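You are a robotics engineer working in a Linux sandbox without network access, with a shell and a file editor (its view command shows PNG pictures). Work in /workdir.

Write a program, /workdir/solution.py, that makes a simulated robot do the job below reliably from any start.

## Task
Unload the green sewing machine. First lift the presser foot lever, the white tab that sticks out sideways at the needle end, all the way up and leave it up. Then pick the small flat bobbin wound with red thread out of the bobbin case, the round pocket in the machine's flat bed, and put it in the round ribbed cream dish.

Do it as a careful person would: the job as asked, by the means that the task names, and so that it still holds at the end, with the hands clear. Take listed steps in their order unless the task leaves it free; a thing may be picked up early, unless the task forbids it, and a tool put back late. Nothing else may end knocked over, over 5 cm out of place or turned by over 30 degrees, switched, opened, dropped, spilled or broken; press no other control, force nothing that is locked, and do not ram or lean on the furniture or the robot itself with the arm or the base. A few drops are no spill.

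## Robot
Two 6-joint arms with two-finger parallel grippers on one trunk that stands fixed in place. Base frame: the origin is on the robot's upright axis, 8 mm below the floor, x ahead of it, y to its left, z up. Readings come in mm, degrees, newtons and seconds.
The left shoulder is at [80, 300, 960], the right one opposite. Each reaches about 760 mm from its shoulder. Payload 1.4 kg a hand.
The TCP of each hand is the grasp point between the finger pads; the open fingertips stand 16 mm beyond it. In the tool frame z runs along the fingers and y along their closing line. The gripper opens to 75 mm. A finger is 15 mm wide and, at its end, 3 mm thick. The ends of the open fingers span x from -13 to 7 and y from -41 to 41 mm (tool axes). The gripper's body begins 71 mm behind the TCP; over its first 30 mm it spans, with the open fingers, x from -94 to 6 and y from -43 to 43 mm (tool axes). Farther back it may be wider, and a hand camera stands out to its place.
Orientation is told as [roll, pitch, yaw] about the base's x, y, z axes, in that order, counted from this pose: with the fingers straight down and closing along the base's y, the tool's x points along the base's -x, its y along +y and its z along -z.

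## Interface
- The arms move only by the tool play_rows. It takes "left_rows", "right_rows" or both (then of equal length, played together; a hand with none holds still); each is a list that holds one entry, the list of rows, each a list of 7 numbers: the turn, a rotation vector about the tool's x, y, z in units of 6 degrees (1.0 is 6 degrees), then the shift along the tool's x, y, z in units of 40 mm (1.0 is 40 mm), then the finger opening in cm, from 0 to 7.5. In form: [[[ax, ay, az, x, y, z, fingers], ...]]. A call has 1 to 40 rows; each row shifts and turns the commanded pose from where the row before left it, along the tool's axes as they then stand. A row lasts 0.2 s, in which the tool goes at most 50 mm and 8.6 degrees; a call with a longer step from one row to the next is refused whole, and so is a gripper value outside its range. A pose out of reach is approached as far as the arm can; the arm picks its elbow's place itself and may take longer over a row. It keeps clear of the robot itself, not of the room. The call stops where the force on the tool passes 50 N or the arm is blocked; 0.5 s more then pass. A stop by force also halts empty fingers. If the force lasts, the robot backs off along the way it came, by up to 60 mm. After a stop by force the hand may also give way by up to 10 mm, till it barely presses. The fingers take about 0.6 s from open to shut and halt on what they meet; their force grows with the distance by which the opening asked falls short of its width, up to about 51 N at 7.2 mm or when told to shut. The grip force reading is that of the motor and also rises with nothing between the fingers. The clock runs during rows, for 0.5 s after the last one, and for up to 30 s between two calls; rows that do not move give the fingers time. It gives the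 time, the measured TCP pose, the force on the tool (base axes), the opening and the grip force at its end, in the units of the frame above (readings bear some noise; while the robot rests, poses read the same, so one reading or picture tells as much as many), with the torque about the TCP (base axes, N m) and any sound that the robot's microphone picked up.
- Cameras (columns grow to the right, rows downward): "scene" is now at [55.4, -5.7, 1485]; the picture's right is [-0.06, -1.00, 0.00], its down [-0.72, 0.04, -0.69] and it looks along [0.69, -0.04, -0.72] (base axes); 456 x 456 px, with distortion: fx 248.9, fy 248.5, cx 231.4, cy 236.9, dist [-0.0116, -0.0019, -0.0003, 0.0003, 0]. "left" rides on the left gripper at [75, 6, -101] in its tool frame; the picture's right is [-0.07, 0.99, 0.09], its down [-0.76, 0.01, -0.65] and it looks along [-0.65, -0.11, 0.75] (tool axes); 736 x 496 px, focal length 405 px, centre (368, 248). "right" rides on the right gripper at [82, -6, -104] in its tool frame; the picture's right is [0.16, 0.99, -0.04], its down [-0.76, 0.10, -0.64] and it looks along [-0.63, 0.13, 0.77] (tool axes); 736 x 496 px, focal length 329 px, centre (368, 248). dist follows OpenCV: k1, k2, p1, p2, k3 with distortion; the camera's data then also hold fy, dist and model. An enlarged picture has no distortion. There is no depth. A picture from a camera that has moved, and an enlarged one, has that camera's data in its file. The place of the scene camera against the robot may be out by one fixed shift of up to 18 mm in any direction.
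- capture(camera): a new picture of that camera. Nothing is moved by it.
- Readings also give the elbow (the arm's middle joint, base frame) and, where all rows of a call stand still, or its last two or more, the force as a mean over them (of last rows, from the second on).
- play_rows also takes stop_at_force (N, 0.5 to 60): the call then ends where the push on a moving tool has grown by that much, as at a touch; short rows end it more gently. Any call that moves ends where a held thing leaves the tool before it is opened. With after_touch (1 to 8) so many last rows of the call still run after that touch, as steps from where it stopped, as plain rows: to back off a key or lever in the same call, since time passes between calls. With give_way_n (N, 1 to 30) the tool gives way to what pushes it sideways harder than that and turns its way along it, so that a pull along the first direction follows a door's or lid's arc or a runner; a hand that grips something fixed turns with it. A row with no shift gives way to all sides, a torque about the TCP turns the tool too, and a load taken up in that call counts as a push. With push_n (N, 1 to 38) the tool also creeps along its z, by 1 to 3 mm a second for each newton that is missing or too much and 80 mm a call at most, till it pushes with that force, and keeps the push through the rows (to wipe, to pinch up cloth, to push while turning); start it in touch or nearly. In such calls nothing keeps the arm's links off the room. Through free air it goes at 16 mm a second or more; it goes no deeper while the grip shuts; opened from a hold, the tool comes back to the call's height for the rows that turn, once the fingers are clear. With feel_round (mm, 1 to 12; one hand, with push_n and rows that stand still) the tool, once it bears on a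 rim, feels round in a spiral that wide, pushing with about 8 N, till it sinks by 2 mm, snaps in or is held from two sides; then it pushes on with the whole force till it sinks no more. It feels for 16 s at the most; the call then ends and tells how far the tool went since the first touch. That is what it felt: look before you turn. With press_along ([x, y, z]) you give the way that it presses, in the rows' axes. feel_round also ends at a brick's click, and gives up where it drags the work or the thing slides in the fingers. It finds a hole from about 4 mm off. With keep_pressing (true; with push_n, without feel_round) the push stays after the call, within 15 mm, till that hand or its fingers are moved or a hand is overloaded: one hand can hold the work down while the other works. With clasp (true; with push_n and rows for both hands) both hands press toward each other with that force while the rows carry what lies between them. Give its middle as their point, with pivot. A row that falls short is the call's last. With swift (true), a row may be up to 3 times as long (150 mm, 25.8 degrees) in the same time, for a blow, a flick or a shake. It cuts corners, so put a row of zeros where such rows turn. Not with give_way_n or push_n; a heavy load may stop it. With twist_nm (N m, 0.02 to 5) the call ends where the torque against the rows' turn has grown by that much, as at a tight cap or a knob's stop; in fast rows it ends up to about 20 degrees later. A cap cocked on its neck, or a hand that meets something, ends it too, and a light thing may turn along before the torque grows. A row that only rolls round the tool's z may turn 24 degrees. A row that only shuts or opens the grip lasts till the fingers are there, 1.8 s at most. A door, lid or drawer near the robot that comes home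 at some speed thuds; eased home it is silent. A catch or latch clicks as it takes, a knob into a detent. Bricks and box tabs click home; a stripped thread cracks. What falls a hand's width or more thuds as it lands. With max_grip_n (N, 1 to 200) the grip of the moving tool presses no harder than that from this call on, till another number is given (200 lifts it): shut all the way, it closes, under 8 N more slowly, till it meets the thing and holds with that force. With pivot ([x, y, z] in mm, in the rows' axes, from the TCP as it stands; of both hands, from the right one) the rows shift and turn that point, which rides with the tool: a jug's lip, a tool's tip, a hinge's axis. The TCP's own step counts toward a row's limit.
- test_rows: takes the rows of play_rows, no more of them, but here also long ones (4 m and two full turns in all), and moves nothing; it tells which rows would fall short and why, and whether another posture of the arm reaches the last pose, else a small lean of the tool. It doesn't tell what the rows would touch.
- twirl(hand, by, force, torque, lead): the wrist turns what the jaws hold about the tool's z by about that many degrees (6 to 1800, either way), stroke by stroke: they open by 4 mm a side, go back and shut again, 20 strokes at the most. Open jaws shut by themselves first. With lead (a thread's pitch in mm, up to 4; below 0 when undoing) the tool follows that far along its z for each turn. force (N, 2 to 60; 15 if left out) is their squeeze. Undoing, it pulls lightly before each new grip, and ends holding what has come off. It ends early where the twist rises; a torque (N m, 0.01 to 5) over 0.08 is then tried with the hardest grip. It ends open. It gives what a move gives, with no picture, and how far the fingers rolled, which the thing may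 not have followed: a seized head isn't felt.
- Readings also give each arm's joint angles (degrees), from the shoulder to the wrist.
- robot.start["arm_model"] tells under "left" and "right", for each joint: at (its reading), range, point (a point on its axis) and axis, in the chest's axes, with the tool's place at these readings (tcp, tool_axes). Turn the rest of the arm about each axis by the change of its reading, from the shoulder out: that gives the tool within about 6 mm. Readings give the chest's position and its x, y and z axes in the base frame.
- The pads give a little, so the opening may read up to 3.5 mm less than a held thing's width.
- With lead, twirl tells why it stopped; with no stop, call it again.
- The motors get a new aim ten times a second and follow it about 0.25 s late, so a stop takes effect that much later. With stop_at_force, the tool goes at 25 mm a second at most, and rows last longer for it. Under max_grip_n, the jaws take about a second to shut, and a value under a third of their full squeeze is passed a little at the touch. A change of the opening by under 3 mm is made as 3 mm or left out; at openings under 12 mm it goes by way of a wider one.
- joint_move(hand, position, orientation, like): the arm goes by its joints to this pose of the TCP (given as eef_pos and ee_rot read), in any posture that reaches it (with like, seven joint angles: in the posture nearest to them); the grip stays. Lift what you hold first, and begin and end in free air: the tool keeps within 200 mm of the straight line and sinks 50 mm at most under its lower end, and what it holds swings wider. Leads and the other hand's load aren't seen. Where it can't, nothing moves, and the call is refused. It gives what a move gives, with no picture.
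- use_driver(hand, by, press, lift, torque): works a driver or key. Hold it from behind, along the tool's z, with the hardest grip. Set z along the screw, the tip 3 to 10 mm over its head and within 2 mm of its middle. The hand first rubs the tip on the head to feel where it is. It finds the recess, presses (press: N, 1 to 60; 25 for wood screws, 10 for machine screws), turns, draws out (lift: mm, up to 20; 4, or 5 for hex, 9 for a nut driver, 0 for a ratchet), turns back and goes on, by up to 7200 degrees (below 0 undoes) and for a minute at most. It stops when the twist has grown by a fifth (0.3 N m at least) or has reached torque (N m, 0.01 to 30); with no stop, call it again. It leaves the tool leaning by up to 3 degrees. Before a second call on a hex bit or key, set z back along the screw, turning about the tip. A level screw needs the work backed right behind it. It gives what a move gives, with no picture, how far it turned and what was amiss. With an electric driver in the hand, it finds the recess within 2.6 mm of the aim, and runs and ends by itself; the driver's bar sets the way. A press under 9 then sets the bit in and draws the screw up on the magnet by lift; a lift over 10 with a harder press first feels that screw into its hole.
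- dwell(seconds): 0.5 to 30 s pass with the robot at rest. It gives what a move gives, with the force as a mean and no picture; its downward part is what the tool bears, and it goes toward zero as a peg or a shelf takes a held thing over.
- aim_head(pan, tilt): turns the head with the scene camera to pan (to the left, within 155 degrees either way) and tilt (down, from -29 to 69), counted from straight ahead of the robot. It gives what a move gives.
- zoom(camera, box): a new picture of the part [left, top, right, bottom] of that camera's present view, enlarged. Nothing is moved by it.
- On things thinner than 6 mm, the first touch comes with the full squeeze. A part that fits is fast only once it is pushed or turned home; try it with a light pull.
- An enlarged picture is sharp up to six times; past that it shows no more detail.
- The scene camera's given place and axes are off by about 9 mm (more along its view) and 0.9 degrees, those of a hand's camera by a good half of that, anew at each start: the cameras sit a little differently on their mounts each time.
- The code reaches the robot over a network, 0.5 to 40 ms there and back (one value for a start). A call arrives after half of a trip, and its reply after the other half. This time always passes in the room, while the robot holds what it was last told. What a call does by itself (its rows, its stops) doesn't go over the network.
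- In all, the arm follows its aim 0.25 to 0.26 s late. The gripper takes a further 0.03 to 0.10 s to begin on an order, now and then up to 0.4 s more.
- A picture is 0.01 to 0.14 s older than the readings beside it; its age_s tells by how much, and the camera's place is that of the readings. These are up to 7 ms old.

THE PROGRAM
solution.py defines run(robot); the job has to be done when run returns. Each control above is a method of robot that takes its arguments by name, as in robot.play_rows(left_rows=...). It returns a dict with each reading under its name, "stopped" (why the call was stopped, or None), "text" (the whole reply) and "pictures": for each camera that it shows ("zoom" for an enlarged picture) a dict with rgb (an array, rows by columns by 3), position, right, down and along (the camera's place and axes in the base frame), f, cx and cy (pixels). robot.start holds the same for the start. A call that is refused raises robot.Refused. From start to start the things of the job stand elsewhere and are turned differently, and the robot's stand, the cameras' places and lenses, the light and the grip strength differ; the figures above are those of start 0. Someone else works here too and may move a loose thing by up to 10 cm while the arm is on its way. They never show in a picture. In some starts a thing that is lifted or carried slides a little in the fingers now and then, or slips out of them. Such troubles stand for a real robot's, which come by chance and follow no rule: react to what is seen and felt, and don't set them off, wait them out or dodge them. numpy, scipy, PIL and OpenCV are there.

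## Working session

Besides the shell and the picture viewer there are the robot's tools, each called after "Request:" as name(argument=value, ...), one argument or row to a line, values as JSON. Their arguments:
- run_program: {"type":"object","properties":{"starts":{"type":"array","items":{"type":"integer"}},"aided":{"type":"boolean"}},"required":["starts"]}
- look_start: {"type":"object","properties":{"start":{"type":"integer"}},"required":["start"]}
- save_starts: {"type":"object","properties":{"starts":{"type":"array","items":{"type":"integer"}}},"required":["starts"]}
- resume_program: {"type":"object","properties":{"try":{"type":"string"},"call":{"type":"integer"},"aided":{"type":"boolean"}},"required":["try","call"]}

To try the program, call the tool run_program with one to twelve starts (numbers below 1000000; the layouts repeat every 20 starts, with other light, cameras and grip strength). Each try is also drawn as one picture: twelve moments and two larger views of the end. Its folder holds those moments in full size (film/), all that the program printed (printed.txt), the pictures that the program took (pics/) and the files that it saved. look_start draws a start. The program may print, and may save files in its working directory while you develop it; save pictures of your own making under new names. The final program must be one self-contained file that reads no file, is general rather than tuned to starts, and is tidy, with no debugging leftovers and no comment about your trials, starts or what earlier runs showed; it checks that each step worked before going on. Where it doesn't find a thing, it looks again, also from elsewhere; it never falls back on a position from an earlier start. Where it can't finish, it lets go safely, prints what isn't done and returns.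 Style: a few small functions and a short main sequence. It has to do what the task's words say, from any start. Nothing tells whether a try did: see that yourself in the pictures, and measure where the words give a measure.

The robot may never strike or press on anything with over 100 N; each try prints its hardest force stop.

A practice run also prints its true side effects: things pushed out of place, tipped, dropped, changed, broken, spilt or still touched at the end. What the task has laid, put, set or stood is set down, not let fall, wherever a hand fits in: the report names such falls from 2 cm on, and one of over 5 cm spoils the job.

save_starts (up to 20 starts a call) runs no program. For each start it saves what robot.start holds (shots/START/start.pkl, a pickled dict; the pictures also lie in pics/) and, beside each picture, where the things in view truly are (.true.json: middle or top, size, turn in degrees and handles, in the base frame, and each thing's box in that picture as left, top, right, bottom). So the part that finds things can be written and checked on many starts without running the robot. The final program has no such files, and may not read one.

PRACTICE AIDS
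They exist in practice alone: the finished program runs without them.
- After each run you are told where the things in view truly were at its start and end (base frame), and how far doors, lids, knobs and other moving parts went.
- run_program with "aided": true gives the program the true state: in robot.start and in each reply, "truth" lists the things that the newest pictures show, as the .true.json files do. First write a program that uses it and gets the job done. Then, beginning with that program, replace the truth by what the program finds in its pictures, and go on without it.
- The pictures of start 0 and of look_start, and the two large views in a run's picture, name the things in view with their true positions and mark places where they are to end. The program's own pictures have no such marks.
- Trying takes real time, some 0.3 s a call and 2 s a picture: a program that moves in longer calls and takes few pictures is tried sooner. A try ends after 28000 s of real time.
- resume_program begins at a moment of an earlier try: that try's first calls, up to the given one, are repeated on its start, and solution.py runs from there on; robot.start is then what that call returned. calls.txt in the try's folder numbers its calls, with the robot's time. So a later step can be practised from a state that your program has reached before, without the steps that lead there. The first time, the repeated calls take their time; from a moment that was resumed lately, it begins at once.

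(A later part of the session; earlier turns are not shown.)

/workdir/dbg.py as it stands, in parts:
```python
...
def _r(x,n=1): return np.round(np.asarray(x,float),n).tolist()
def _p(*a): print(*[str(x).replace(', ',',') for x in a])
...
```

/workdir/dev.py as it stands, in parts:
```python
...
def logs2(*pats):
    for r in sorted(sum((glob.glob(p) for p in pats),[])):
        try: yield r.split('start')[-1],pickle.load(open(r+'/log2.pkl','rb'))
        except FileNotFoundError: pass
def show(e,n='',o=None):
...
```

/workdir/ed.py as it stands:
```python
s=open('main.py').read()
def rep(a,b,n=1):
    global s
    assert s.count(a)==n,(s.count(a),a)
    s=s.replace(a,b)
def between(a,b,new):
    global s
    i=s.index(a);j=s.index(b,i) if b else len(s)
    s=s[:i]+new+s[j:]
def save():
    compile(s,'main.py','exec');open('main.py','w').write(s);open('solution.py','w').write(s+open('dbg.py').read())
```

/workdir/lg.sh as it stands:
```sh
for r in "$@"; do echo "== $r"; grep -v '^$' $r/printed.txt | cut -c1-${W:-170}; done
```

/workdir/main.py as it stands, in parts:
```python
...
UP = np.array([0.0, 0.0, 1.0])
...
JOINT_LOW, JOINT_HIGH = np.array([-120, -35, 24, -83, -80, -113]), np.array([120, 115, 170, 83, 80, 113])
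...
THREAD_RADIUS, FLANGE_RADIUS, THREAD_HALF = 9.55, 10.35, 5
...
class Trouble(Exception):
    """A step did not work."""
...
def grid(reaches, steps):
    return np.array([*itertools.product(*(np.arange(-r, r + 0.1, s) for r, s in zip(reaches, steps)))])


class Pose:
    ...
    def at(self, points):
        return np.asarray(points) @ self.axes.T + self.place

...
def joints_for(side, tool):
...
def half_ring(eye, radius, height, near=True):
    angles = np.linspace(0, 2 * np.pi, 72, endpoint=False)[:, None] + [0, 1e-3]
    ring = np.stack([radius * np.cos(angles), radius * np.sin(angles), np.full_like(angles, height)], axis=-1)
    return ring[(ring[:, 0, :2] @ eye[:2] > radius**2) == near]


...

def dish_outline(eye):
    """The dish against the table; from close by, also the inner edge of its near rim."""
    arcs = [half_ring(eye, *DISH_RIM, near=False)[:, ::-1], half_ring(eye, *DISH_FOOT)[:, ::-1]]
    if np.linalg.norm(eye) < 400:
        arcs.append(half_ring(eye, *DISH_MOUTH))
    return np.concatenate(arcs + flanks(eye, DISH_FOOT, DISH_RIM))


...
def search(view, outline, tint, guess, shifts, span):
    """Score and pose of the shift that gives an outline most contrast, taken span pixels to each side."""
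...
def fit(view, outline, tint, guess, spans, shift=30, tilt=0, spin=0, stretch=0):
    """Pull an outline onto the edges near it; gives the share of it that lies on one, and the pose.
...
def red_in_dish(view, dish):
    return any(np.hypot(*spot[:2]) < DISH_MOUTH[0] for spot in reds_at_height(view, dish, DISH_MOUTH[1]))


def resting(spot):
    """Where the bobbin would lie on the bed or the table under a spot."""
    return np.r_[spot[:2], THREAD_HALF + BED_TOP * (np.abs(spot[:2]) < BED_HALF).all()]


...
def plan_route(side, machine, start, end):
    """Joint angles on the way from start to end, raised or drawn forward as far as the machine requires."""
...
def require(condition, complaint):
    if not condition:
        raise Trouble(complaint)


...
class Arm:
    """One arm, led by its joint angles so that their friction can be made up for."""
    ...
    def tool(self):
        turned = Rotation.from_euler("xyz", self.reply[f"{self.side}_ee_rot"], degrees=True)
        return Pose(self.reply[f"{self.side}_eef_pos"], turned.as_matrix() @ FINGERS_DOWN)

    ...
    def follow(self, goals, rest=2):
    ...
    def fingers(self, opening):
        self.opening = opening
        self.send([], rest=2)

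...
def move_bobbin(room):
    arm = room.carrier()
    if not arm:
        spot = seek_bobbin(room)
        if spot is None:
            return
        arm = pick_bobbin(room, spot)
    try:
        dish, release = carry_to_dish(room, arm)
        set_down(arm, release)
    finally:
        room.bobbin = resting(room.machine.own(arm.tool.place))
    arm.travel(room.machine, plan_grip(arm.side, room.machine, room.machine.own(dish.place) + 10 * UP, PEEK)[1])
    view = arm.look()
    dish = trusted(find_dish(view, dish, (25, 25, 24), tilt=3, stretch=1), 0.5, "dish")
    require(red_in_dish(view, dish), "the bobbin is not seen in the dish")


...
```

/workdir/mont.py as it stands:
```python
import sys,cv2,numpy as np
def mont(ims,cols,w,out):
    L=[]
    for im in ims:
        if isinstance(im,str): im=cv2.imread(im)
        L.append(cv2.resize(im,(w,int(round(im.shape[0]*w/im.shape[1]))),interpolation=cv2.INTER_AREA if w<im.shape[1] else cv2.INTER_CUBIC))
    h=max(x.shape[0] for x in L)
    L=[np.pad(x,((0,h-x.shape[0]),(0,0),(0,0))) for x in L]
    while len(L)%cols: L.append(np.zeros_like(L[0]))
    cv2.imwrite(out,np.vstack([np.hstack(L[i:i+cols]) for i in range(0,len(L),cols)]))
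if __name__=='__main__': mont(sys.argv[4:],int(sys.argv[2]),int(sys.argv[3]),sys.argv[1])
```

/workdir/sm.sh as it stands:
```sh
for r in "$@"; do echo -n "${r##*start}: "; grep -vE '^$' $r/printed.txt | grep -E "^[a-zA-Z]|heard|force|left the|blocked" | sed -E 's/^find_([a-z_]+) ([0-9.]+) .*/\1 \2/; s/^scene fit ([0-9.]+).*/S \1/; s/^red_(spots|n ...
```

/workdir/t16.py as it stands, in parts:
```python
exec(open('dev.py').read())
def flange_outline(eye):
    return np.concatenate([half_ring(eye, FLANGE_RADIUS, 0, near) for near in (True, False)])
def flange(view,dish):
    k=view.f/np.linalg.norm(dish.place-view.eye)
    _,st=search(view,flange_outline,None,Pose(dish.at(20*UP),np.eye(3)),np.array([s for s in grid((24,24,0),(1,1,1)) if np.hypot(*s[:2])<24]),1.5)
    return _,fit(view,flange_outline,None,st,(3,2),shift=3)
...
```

```bash
cd /workdir && python - <<'E'
exec(open('ed.py').read())
rep("def dish_outline(eye):",'''def flange_outline(eye):
    return np.concatenate([half_ring(eye, FLANGE_RADIUS, 0, near) for near in (True, False)])


def dish_outline(eye):''')
rep("def resting(spot):",'''def flange_in_dish(view, dish):
    """Whether the bobbin's round top shows in the dish, whose rim may hide the thread."""
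    _, start = search(view, flange_outline, None, Pose(dish.at(20 * UP), np.eye(3)), grid((18, 18, 0), (1, 1, 1)), 1.5)
    return fit(view, flange_outline, None, start, (3, 2), shift=3)[0] > 0.65


def resting(spot):''')
rep("require(red_in_dish(view, dish),","require(red_in_dish(view, dish) or flange_in_dish(view, dish),")
save()
E
cat > drop.py <<'E'

_tv=Arm.travel;_done=[]
def _travel(s,machine,tool):
    import sys
    if sys._getframe(1).f_code.co_name=='carry_to_dish' and not _done:
        _done.append(1);f=(abs(tool.place[0])*7.31)%1*.75;_p('TESTDROP',_r(f,2))
        w=[s.goal]+plan_route(s.side,machine,s.goal,joints_for(s.side,tool).clip(JOINT_LOW,JOINT_HIGH))
        if f>.1: s.follow([w[1],w[1]+(w[2]-w[1])*(f-.1)],rest=0)
        s.opening=40;s.follow(w[1+(f>.1):3]);s.fingers(0);raise Trouble('test drop')
    return _tv(s,machine,tool)
Arm.travel=_travel
E
cat main.py dbg.py drop.py > solution.py
```

```text
(no output)
```

Request:
run_program(
  starts=[56,53,52,45,48,55,62,77],
)

```text
start 56: the program ran to its end; ended at 218 s after 129 calls; force stops 0; side effects: none; picture: runs/014_start56/film.png
truly, at the start (base frame, mm): presser foot lever middle [418.0, 462.0, 870.0], slid to 13.2 (shut 0.0, open 13.0); wound bobbin middle [548.0, 347.0, 830.0], turned 180.0 degrees; ramekin middle [407.0, 197.0, 795.0], turned 105.0 degrees; needle bar middle [455.0, 443.0, 884.0], slid to -0.0 (shut 0.0, open 19.0); stiff leather strap middle [271.0, 359.0, 771.0], turned -10.0 degrees; sewing machine middle [559.0, 447.0, 906.0], turned 0.0 degrees; potted money plant middle [264.0, 603.0, 895.0], turned 39.0 degrees; sewing machine switch middle [703.0, 306.0, 788.0], slid to -0.0 (shut 0.0, open 22.0); hand wheel middle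 [761.0, 467.0, 975.0], turned to -0.0 degrees (shut 0.0, open 360.0)
truly, at the end (base frame, mm): presser foot lever middle [418.0, 462.0, 883.0], slid to 0.0 (shut 0.0, open 13.0); wound bobbin middle [485.0, 204.0, 780.0], turned 169.0 degrees; ramekin middle [407.0, 197.0, 795.0], turned 105.0 degrees; stiff leather strap middle [271.0, 359.0, 771.0], turned -10.0 degrees; potted money plant middle [264.0, 603.0, 895.0], turned 39.0 degrees; sewing run key middle [528.0, 414.0, 990.0], slid to -0.0 (shut 0.0, open 3.0); sewing machine middle [559.0, 447.0, 906.0], turned 0.0 degrees; book middle [-102.0, 612.0, 756.0], turned -1.0 degrees
truly, parts that move: presser foot lever slides from 0 (shut) to 13 (open) mm: 13.2 at the start, 0 to 13.2 on the way, 0 at the end; needle bar slides from 0 (shut) to 19 (open) mm: -0 at the start, -0 to -0 on the way, -0 at the end; sewing machine switch slides from 0 (shut) to 22 (open) mm: -0 at the start, -0 to -0 on the way, -0 at the end; hand wheel turns from 0 (shut) to 360 (open) degrees: -0 at the start, -0 to -0 on the way, -0 at the end; bobbin winder switch slides from 0 (shut) to 22 (open) mm: 0 at the start, 0 to 0 on the way, 0 at the end; sewing run key slides from 0 (shut) to 3 (open) mm: -0 at the start, -0 to -0 on the way, -0 at the end; stitch length dial turns from 0 (shut) to 120 (open) degrees: 0 at the start, 0 to 0 on the way, 0 at the end; left craft sideboard door turns from 0 (shut) to 100 (open) degrees: 19.7 at the start, 19.7 to 19.7 on the way, 19.7 at the end

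start 53: the program ran to its end; ended at 125 s after 83 calls; force stops 0; side effects: none; picture: runs/014_start53/film.png
truly, at the start (base frame, mm): presser foot lever middle [444.0, 479.0, 876.0], slid to 13.2 (shut 0.0, open 13.0); wound bobbin middle [574.0, 363.0, 836.0], turned 179.0 degrees; ramekin middle [351.0, 208.0, 799.0], turned 116.0 degrees; needle bar middle [481.0, 459.0, 890.0], slid to -0.0 (shut 0.0, open 19.0); stiff leather strap middle [244.0, 346.0, 778.0], turned -50.0 degrees; sewing machine middle [585.0, 463.0, 912.0], turned -1.0 degrees; sewing machine switch middle [728.0, 320.0, 794.0], slid to -0.0 (shut 0.0, open 22.0); potted money plant middle [196.0, 646.0, 902.0], turned 56.0 degrees; hand wheel middle [787.0, 480.0, 981.0], turned to -0.0 degrees (shut 0.0, open 360.0)
truly, at the end (base frame, mm): presser foot lever middle [445.0, 480.0, 890.0], slid to 0.0 (shut 0.0, open 13.0); wound bobbin middle [345.0, 207.0, 790.0], turned 132.0 degrees; ramekin middle [351.0, 208.0, 799.0], turned 116.0 degrees; stiff leather strap middle [244.0, 346.0, 778.0], turned -50.0 degrees; potted money plant middle [196.0, 646.0, 902.0], turned 56.0 degrees; sewing run key middle [555.0, 430.0, 996.0], slid to -0.0 (shut 0.0, open 3.0); sewing machine middle [586.0, 463.0, 912.0], turned -1.0 degrees; book middle [-73.0, 635.0, 762.0], turned -2.0 degrees; book middle [-75.0, 635.0, 726.0], turned 0.0 degrees
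truly, parts that move: presser foot lever slides from 0 (shut) to 13 (open) mm: 13.2 at the start, 0 to 13.2 on the way, 0 at the end; needle bar slides from 0 (shut) to 19 (open) mm: -0 at the start, -0 to -0 on the way, -0 at the end; sewing machine switch slides from 0 (shut) to 22 (open) mm: -0 at the start, -0 to -0 on the way, -0 at the end; hand wheel turns from 0 (shut) to 360 (open) degrees: -0 at the start, -0 to -0 on the way, -0 at the end; bobbin winder switch slides from 0 (shut) to 22 (open) mm: 0 at the start, 0 to 0 on the way, 0 at the end; sewing run key slides from 0 (shut) to 3 (open) mm: -0 at the start, -0 to -0 on the way, -0 at the end; stitch length dial turns from 0 (shut) to 120 (open) degrees: 0 at the start, 0 to 0 on the way, 0 at the end; left craft sideboard door turns from 0 (shut) to 100 (open) degrees: 0 at the start, 0 to 0 on the way, 0 at the end

start 52: the program ran to its end; ended at 66 s after 51 calls; force stops 0; side effects: none; picture: runs/014_start52/film.png
truly, at the start (base frame, mm): presser foot lever middle [762.0, 432.0, 882.0], slid to 13.2 (shut 0.0, open 13.0); ramekin middle [628.0, 227.0, 806.0], turned 113.0 degrees; stiff leather strap middle [599.0, 456.0, 783.0], turned -57.0 degrees
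truly, at the end (base frame, mm): presser foot lever middle [765.0, 433.0, 895.0], slid to 0.0 (shut 0.0, open 13.0); wound bobbin middle [633.0, 208.0, 800.0], turned -92.0 degrees; ramekin middle [628.0, 227.0, 806.0], turned 113.0 degrees; stiff leather strap middle [599.0, 456.0, 783.0], turned -57.0 degrees
truly, parts that move: presser foot lever slides from 0 (shut) to 13 (open) mm: 13.2 at the start, -0 to 13.2 on the way, 0 at the end; sewing run key slides from 0 (shut) to 3 (open) mm: -0 at the start, -0 to -0 on the way, -0 at the end; stitch length dial turns from 0 (shut) to 120 (open) degrees: 0 at the start, 0 to 0 on the way, 0 at the end; sewing machine switch slides from 0 (shut) to 22 (open) mm: -0 at the start, -0 to -0 on the way, -0 at the end; hand wheel turns from 0 (shut) to 360 (open) degrees: -0 at the start, -0 to -0 on the way, -0 at the end; needle bar slides from 0 (shut) to 19 (open) mm: -0 at the start, -0 to -0 on the way, -0 at the end; bobbin winder switch slides from 0 (shut) to 22 (open) mm: 0 at the start, 0 to 0 on the way, 0 at the end

start 45: the program ran to its end; ended at 74 s after 62 calls; force stops 0; side effects: none; picture: runs/014_start45/film.png
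truly, at the start (base frame, mm): presser foot lever middle [713.0, 9.0, 884.0], slid to 13.2 (shut 0.0, open 13.0); wound bobbin middle [720.0, -165.0, 844.0], turned 134.0 degrees; ramekin middle [439.0, -99.0, 806.0], turned -154.0 degrees; book middle [463.0, 488.0, 775.0], turned -48.0 degrees; book middle [462.0, 489.0, 738.0], turned -46.0 degrees; book middle [463.0, 488.0, 710.0], turned -48.0 degrees; book middle [461.0, 490.0, 680.0], turned -46.0 degrees; stiff leather strap middle [502.0, 50.0, 785.0], turned -65.0 degrees; potted money plant middle [673.0, 287.0, 909.0], turned 5.0 degrees; sewing machine switch middle [797.0, -306.0, 802.0], slid to -0.0 (shut 0.0, open 22.0); needle bar middle [724.0, -32.0, 897.0], slid to -0.0 (shut 0.0, open 19.0); sewing run key middle [754.0, -105.0, 1004.0], slid to -0.0 (shut 0.0, open 3.0)
truly, at the end (base frame, mm): presser foot lever middle [716.0, 10.0, 897.0], slid to 0.0 (shut 0.0, open 13.0); wound bobbin middle [628.0, -194.0, 790.0], turned 61.0 degrees; ramekin middle [439.0, -99.0, 806.0], turned -154.0 degrees; book middle [463.0, 488.0, 775.0], turned -48.0 degrees; book middle [462.0, 489.0, 738.0], turned -46.0 degrees; book middle [463.0, 488.0, 710.0], turned -48.0 degrees; book middle [461.0, 490.0, 680.0], turned -46.0 degrees; stiff leather strap middle [502.0, 50.0, 785.0], turned -65.0 degrees; book middle [217.0, 690.0, 764.0], turned -46.0 degrees; sewing machine switch middle [797.0, -305.0, 802.0], slid to -0.0 (shut 0.0, open 22.0); needle bar middle [727.0, -30.0, 897.0], slid to -0.0 (shut 0.0, open 19.0); sewing run key middle [756.0, -103.0, 1004.0], slid to -0.0 (shut 0.0, open 3.0); book middle [197.0, 731.0, 776.0], turned -46.0 degrees
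truly, parts that move: presser foot lever slides from 0 (shut) to 13 (open) mm: 13.2 at the start, 0 to 13.2 on the way, 0 at the end; sewing machine switch slides from 0 (shut) to 22 (open) mm: -0 at the start, -0 to -0 on the way, -0 at the end; needle bar slides from 0 (shut) to 19 (open) mm: -0 at the start, -0 to -0 on the way, -0 at the end; sewing run key slides from 0 (shut) to 3 (open) mm: -0 at the start, -0 to -0 on the way, -0 at the end; stitch length dial turns from 0 (shut) to 120 (open) degrees: 0 at the start, 0 to 0 on the way, 0 at the end; hand wheel turns from 0 (shut) to 360 (open) degrees: -0 at the start, -0 to -0 on the way, -0 at the end

start 48: the program ran to its end; ended at 110 s after 88 calls; force stops 0; side effects: none; picture: runs/014_start48/film.png
truly, at the start (base frame, mm): presser foot lever middle [693.0, 30.0, 875.0], slid to 13.2 (shut 0.0, open 13.0); wound bobbin middle [692.0, -144.0, 835.0], turned 131.0 degrees; ramekin middle [468.0, -103.0, 799.0], turned 167.0 degrees; book middle [464.0, 521.0, 763.0], turned -50.0 degrees; stiff leather strap middle [481.0, 87.0, 776.0], turned -56.0 degrees; book middle [463.0, 521.0, 727.0], turned -49.0 degrees; book middle [464.0, 520.0, 699.0], turned -50.0 degrees; potted money plant middle [652.0, 289.0, 900.0], turned -44.0 degrees; book middle [463.0, 522.0, 671.0], turned -49.0 degrees; sewing run key middle [729.0, -85.0, 995.0], slid to -0.0 (shut 0.0, open 3.0); stitch length dial middle [833.0, -220.0, 900.0], turned to 0.0 degrees (shut 0.0, open 120.0); sewing machine middle [774.0, -86.0, 911.0], turned -49.0 degrees
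truly, at the end (base frame, mm): 
truly, parts that move: presser foot lever slides from 0 (shut) to 13 (open) mm: 13.2 at the start, 0 to 13.2 on the way, 0 at the end; sewing run key slides from 0 (shut) to 3 (open) mm: -0 at the start, -0 to -0 on the way, -0 at the end; stitch length dial turns from 0 (shut) to 120 (open) degrees: 0 at the start, 0 to 0 on the way, 0 at the end; sewing machine switch slides from 0 (shut) to 22 (open) mm: -0 at the start, -0 to -0 on the way, -0 at the end; needle bar slides from 0 (shut) to 19 (open) mm: -0 at the start, -0 to -0 on the way, -0 at the end; hand wheel turns from 0 (shut) to 360 (open) degrees: -0 at the start, -0 to -0 on the way, 0 at the end; bobbin winder switch slides from 0 (shut) to 22 (open) mm: 0 at the start, 0 to 0 on the way, 0 at the end; left craft sideboard door turns from 0 (shut) to 100 (open) degrees: 0 at the start, 0 to 0 on the way, 0 at the end

start 55: the program ran to its end; ended at 111 s after 85 calls; force stops 0; side effects: none; picture: runs/014_start55/film.png
truly, at the start (base frame, mm): presser foot lever middle [786.0, 39.0, 887.0], slid to 13.2 (shut 0.0, open 13.0); wound bobbin middle [680.0, -99.0, 846.0], turned 94.0 degrees; ramekin middle [516.0, 108.0, 810.0], turned 163.0 degrees; full bobbin middle [568.0, -467.0, 792.0], turned -86.0 degrees; sewing machine switch middle [648.0, -256.0, 804.0], slid to -0.0 (shut 0.0, open 22.0); stiff leather strap middle [679.0, 204.0, 788.0], turned -81.0 degrees; thread spool middle [650.0, -492.0, 809.0], turned -86.0 degrees; stitch length dial middle [745.0, -245.0, 911.0], turned to 0.0 degrees (shut 0.0, open 120.0); hand wheel middle [813.0, -303.0, 991.0], turned to -0.0 degrees (shut 0.0, open 360.0); sewing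 machine middle [780.0, -103.0, 922.0], turned -86.0 degrees; sewing run key middle [745.0, -75.0, 1006.0], slid to -0.0 (shut 0.0, open 3.0)
truly, at the end (base frame, mm): presser foot lever middle [787.0, 39.0, 900.0], slid to 0.0 (shut 0.0, open 13.0); wound bobbin middle [511.0, 189.0, 801.0], turned 87.0 degrees; ramekin middle [513.0, 193.0, 810.0], turned 160.0 degrees; empty bobbin middle [565.0, -417.0, 792.0], turned -86.0 degrees; full bobbin middle [568.0, -467.0, 792.0], turned -86.0 degrees; thread spool middle [644.0, -402.0, 809.0], turned -86.0 degrees; thread spool middle [647.0, -447.0, 809.0], turned -86.0 degrees; stiff leather strap middle [679.0, 204.0, 788.0], turned -81.0 degrees; thread spool middle [650.0, -492.0, 809.0], turned -86.0 degrees; stitch length dial middle [746.0, -245.0, 911.0], turned to 0.0 degrees (shut 0.0, open 120.0); hand wheel middle [813.0, -303.0, 991.0], turned to 0.0 degrees (shut 0.0, open 360.0); sewing machine middle [781.0, -103.0, 922.0], turned -87.0 degrees; sewing run key middle [746.0, -75.0, 1006.0], slid to -0.0 (shut 0.0, open 3.0)
truly, parts that move: presser foot lever slides from 0 (shut) to 13 (open) mm: 13.2 at the start, -0 to 13.2 on the way, 0 at the end; sewing machine switch slides from 0 (shut) to 22 (open) mm: -0 at the start, -0 to -0 on the way, -0 at the end; stitch length dial turns from 0 (shut) to 120 (open) degrees: 0 at the start, 0 to 0 on the way, 0 at the end; hand wheel turns from 0 (shut) to 360 (open) degrees: -0 at the start, -0 to -0 on the way, 0 at the end; sewing run key slides from 0 (shut) to 3 (open) mm: -0 at the start, -0 to -0 on the way, -0 at the end; bobbin winder switch slides from 0 (shut) to 22 (open) mm: 0 at the start, 0 to 0 on the way, 0 at the end; needle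 bar slides from 0 (shut) to 19 (open) mm: -0 at the start, -0 to -0 on the way, -0 at the end; left craft sideboard door turns from 0 (shut) to 100 (open) degrees: 0 at the start, 0 to 0 on the way, 0 at the end

start 62: the program ran to its end; ended at 333 s after 222 calls; force stops 0; side effects: none; picture: runs/014_start62/film.png
truly, at the start (base frame, mm): presser foot lever middle [456.0, 456.0, 873.0], slid to 13.2 (shut 0.0, open 13.0); wound bobbin middle [580.0, 334.0, 833.0], turned 177.0 degrees; ramekin middle [516.0, 189.0, 797.0], turned 12.0 degrees; stiff leather strap middle [289.0, 371.0, 775.0], turned -50.0 degrees; sewing machine middle [596.0, 433.0, 909.0], turned -3.0 degrees; potted money plant middle [266.0, 612.0, 898.0], turned -3.0 degrees; sewing machine switch middle [732.0, 283.0, 791.0], slid to -0.0 (shut 0.0, open 22.0)
truly, at the end (base frame, mm): presser foot lever middle [457.0, 457.0, 886.0], slid to 0.0 (shut 0.0, open 13.0); wound bobbin middle [588.0, 282.0, 779.0], turned -127.0 degrees; ramekin middle [462.0, 227.0, 797.0], turned 12.0 degrees; stiff leather strap middle [289.0, 371.0, 775.0], turned -50.0 degrees; potted money plant middle [266.0, 612.0, 898.0], turned -3.0 degrees; needle bar middle [493.0, 436.0, 887.0], slid to -0.0 (shut 0.0, open 19.0); sewing run key middle [565.0, 402.0, 993.0], slid to -0.0 (shut 0.0, open 3.0); sewing machine middle [597.0, 434.0, 909.0], turned -4.0 degrees; book middle [-54.0, 636.0, 754.0], turned -5.0 degrees; book middle [-55.0, 636.0, 720.0], turned -3.0 degrees; book middle [-54.0, 636.0, 694.0], turned -5.0 degrees
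truly, parts that move: presser foot lever slides from 0 (shut) to 13 (open) mm: 13.2 at the start, -0 to 13.2 on the way, 0 at the end; sewing machine switch slides from 0 (shut) to 22 (open) mm: -0 at the start, -0 to -0 on the way, -0 at the end; needle bar slides from 0 (shut) to 19 (open) mm: -0 at the start, -0 to -0 on the way, -0 at the end; stitch length dial turns from 0 (shut) to 120 (open) degrees: 0 at the start, 0 to 0 on the way, 0 at the end; bobbin winder switch slides from 0 (shut) to 22 (open) mm: 0 at the start, 0 to 0 on the way, 0 at the end; hand wheel turns from 0 (shut) to 360 (open) degrees: -0 at the start, -0 to -0 on the way, -0 at the end; sewing run key slides from 0 (shut) to 3 (open) mm: -0 at the start, -0 to -0 on the way, -0 at the end

start 77: the program ran to its end; ended at 123 s after 89 calls; force stops 0; side effects: none; picture: runs/014_start77/film.png
truly, at the start (base frame, mm): presser foot lever middle [714.0, 59.0, 882.0], slid to 13.2 (shut 0.0, open 13.0); wound bobbin middle [745.0, -112.0, 842.0], turned 142.0 degrees; ramekin middle [502.0, -87.0, 806.0], turned -99.0 degrees; stiff leather strap middle [494.0, 103.0, 783.0], turned -28.0 degrees; potted money plant middle [672.0, 291.0, 907.0], turned -8.0 degrees; book middle [398.0, 498.0, 765.0], turned -39.0 degrees; book middle [397.0, 499.0, 729.0], turned -38.0 degrees; book middle [398.0, 498.0, 701.0], turned -40.0 degrees; book middle [396.0, 499.0, 675.0], turned -38.0 degrees; book middle [270.0, 562.0, 1057.0], turned -38.0 degrees; book middle [248.0, 587.0, 1062.0], turned -38.0 degrees; book middle [220.0, 604.0, 1059.0], turned -38.0 degrees
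truly, at the end (base frame, mm): presser foot lever middle [716.0, 61.0, 895.0], slid to 0.0 (shut 0.0, open 13.0); wound bobbin middle [504.0, -86.0, 800.0], turned 114.0 degrees; ramekin middle [502.0, -87.0, 806.0], turned -99.0 degrees; stiff leather strap middle [494.0, 103.0, 783.0], turned -28.0 degrees; potted money plant middle [672.0, 291.0, 907.0], turned -8.0 degrees; book middle [398.0, 498.0, 765.0], turned -39.0 degrees; book middle [397.0, 499.0, 729.0], turned -38.0 degrees; book middle [398.0, 498.0, 701.0], turned -40.0 degrees; book middle [396.0, 499.0, 675.0], turned -38.0 degrees; book middle [270.0, 562.0, 1057.0], turned -38.0 degrees; book middle [248.0, 587.0, 1062.0], turned -38.0 degrees; book middle [220.0, 604.0, 1059.0], turned -38.0 degrees
truly, parts that move: presser foot lever slides from 0 (shut) to 13 (open) mm: 13.2 at the start, 0 to 13.2 on the way, 0 at the end; needle bar slides from 0 (shut) to 19 (open) mm: -0 at the start, -0 to -0 on the way, -0 at the end; sewing run key slides from 0 (shut) to 3 (open) mm: -0 at the start, -0 to -0 on the way, -0 at the end; stitch length dial turns from 0 (shut) to 120 (open) degrees: 0 at the start, 0 to 0 on the way, 0 at the end; sewing machine switch slides from 0 (shut) to 22 (open) mm: -0 at the start, -0 to -0 on the way, -0 at the end; hand wheel turns from 0 (shut) to 360 (open) degrees: -0 at the start, -0 to -0 on the way, 0 at the end; bobbin winder switch slides from 0 (shut) to 22 (open) mm: 0 at the start, 0 to 0 on the way, 0 at the end; left craft sideboard door turns from 0 (shut) to 100 (open) degrees: 0 at the start, 0 to 0 on the way, 0 at the end
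```

```bash
cd /workdir && sh sm.sh runs/014* | sed -E 's/^([0-9]+:).*TESTDROP/\1/; s/red_in_dish/rd/g; s/Trouble: (the )?/!/g' | cut -c1-520; for n in 45 56 62; do echo == $n; W=150 sh lg.sh runs/014_start$n | sed -n '/test drop/,$p' | grep -E "red_|find_bob|near|pick_b" | head -10; done
```

```text
45:.39 !test drop S.84 !a pose was out of reach !a pose was out of reach !a pose was out of reach !a pose was out of reach !a pose was out of reach !a pose was out of reach !a pose was out of reach Not done: the lever is up, but the bobbin is not in the dish. The hands are not clear: a pose was out of reach 
48:.62 !test drop S.89 rd.0 rd.0 rd.0 m.98 d.95 rd.0 f.78 m.98 b.79 b.77 d.68 d.84 d.99 rd 1.0 
52:.66 !test drop S.9 rd 1.0 
53:.2 #49 w39.6  heard:thud !test drop S.68 rd.0 rd.0 m.79 b.83 b.83 d.79 d.79 d.83 rd 1.0 
55:.34 !test drop S.86 rd.0 m.86 b.75 b.8 d.63 d.69 d.76 rd.0 !bobbin is not seen in the dish S.88 rd 1.0 
56:.54 #48 w39.5  heard:thud !test drop S.66 rd.0 f.98 m.53 b.0 !bobbin was not found S.67 rd.0 m.5 b.0 !bobbin was not found S.66 rd.0 m.54 b.0 !bobbin was not found S.64 rd.0 m.53 b.0 !bobbin was not found S.66 rd.0 m.52 b.0 !bobbin was not found S.66 rd.0 m.52 b.0 !bobbin was not found S.67 rd.0 m.54 b.0 !bobbin was not found Not done: the lever is up, but the bobbin is not in the dish. 
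62:.55 !test drop S.75 rd.0 m.91 b.78 b.71 !bobbin is not in the fingers S.72 rd.0 m.9 b.76 b.81 !bobbin is not in the fingers S.75 rd.0 m.89 b.74 b.84 !bobbin is not in the fingers S.73 rd.0 m.91 b.71 b.83 !bobbin is not in the fingers S.73 rd.0 m.94 b.79 b.76 !bobbin is not in the fingers S.73 rd.0 m.9 b.82 b.86 !bobbin is not in the fingers S.73 rd.0 m.87 b.81 b.84 !bobbin is not in the fingers Not done: the lever is up, but the bobbin is not in the dish. 
77:.74 #53 w40.1  heard:thud !test drop S.85 rd.0 m.8 b.75 b.69 d.63 d.5 d.69 rd 1.0 
== 45
== 56
red_in_dish 0.0
red_spots [[-240.6,66.8,5.0]]
find_machine_near 0.53 [486.6,216.9,782.2] up [0.7,-1.7] yaw 88.7 
red_near [513.6,203.5,754.2]
find_bobbin 0.0 [519.9,217.3,755.1] up [-0.0,0.0] yaw 90.1 
red_in_dish 0.0
red_spots [[-240.6,67.0,5.0]]
find_machine_near 0.5 [492.6,212.1,789.6] up [1.0,1.7] yaw 90.1 
red_near [513.5,203.4,754.3]
find_bobbin 0.0 [526.4,203.5,746.5] up [-0.0,-0.0] yaw 90.2 
== 62
red_in_dish 0.0
red_spots [[-150.9,-305.7,5.0],[-235.9,-349.7,5.0],[-159.2,23.8,5.0]]
find_machine_near 0.91 [560.6,276.4,778.3] up [1.5,-0.2] yaw 85.5 
red_near [562.9,273.5,777.2]
find_bobbin 0.78 [568.3,282.6,774.4] up [1.3,-0.5] yaw 85.5 
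  #66 100.8 l reach/pick_bobbin [566.6,272.7,819.5] e [-0.7,-7.7,10.2] w 39.9 
  #67 101.7 l reach/pick_bobbin [566.8,273.1,819.1] e [-0.5,-7.3,9.8] w 40.0 
  #68 102.7 l reach/pick_bobbin [566.6,273.5,818.8] e [-0.7,-6.9,9.5] w 40.0 
find_bobbin 0.71 [567.8,284.3,775.6] up [1.2,-0.5] yaw 85.5 
  #72 104.9 l reach/pick_bobbin [567.8,271.9,817.6] e [1.0,-10.2,17.1] w 40.0 
```

```bash
cd /workdir && W=420 sh lg.sh runs/014_start45 | sed -n '/TESTDROP/,$p' | grep -v find_machine | head -12; W=150 sh lg.sh runs/014_start48 | sed -n '/TESTDROP/,$p' | grep -E "red_spots|find_bob"; cat > t12.py <<'E'
exec(open('dev.py').read())
ims=[]
L=dict(logs2('runs/014*'))
def E(n,name): return [show(e,n) for e in L[n] if e['name']==name]
ims+=E('45','find_dish')[4:6]+E('56','find_machine_near')[4:5]+E('56','find_bobbin')[2:3]
ims+=E('48','red_spots')[1:2]+E('62','red_spots')[1:2]+E('62','find_machine_near')[4:5]+E('62','find_bobbin')[3:4]
ims+=E('48','red_spots')[-1:]+E('48','red_in_dish')[-1:]+E('55','red_in_dish')[1:2]+E('77','find_dish')[-2:-1]
mont(ims,4,440,'v/a.png')
E
python t12.py
```

```text
TESTDROP 0.39
  #47 56.3 r _travel/carry_to_dish [648.9,-126.9,910.9] e [0.1,-1.1,-6.3] w 19.0 
  #48 59.6 r _travel/carry_to_dish [421.7,-110.0,912.1] e [-0.3,-0.9,0.2] w 40.0 
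  #49 60.9 r fingers/_travel [420.8,-109.9,911.9] e [-1.2,-0.8,0.0] w 0.0 
Trouble: test drop
  #50 64.1 r send_home/survey [396.6,-301.9,882.1] e [0.4,1.0,-2.2] w 0.0 
scene fit 0.84 [795.6,-104.2,762.7]
  #55 68.8 l send_home/change_view [226.0,319.8,900.4] e [-18.0,-47.2,2.2] w 60.0  left hand out of reach,approached as far as the arm can:row 11 (row 11: the arm would meet the robot's body; short by 5.0 mm and 1.0 degrees)
Trouble: a pose was out of reach
  #56 69.6 l send_home/survey [226.0,319.7,900.4] e [-18.0,-47.3,2.2] w 60.0  left hand out of reach,approached as far as the arm can:row 1 (row 1: the arm would meet the robot's body; short by 16.0 mm and 1.0 degrees)
Trouble: a pose was out of reach
  #57 70.4 l send_home/survey [226.0,319.7,900.4] e [-18.0,-47.3,2.2] w 60.0  left hand out of reach,approached as far as the arm can:row 1 (row 1: the arm would meet the robot's body; short by 17.0 mm and 1.0 degrees)
red_spots [[-376.3,61.2,5.0]]
red_spots [[-159.1,-284.9,5.0],[-376.3,61.0,5.0]]
red_spots [[-376.3,61.3,5.0]]
red_spots [[-207.9,126.8,5.0]]
find_bobbin 0.79 [551.5,-119.9,781.3] up [-3.2,0.9] yaw 43.8 
find_bobbin 0.77 [547.8,-117.9,782.9] up [-3.1,1.0] yaw 43.8 
```

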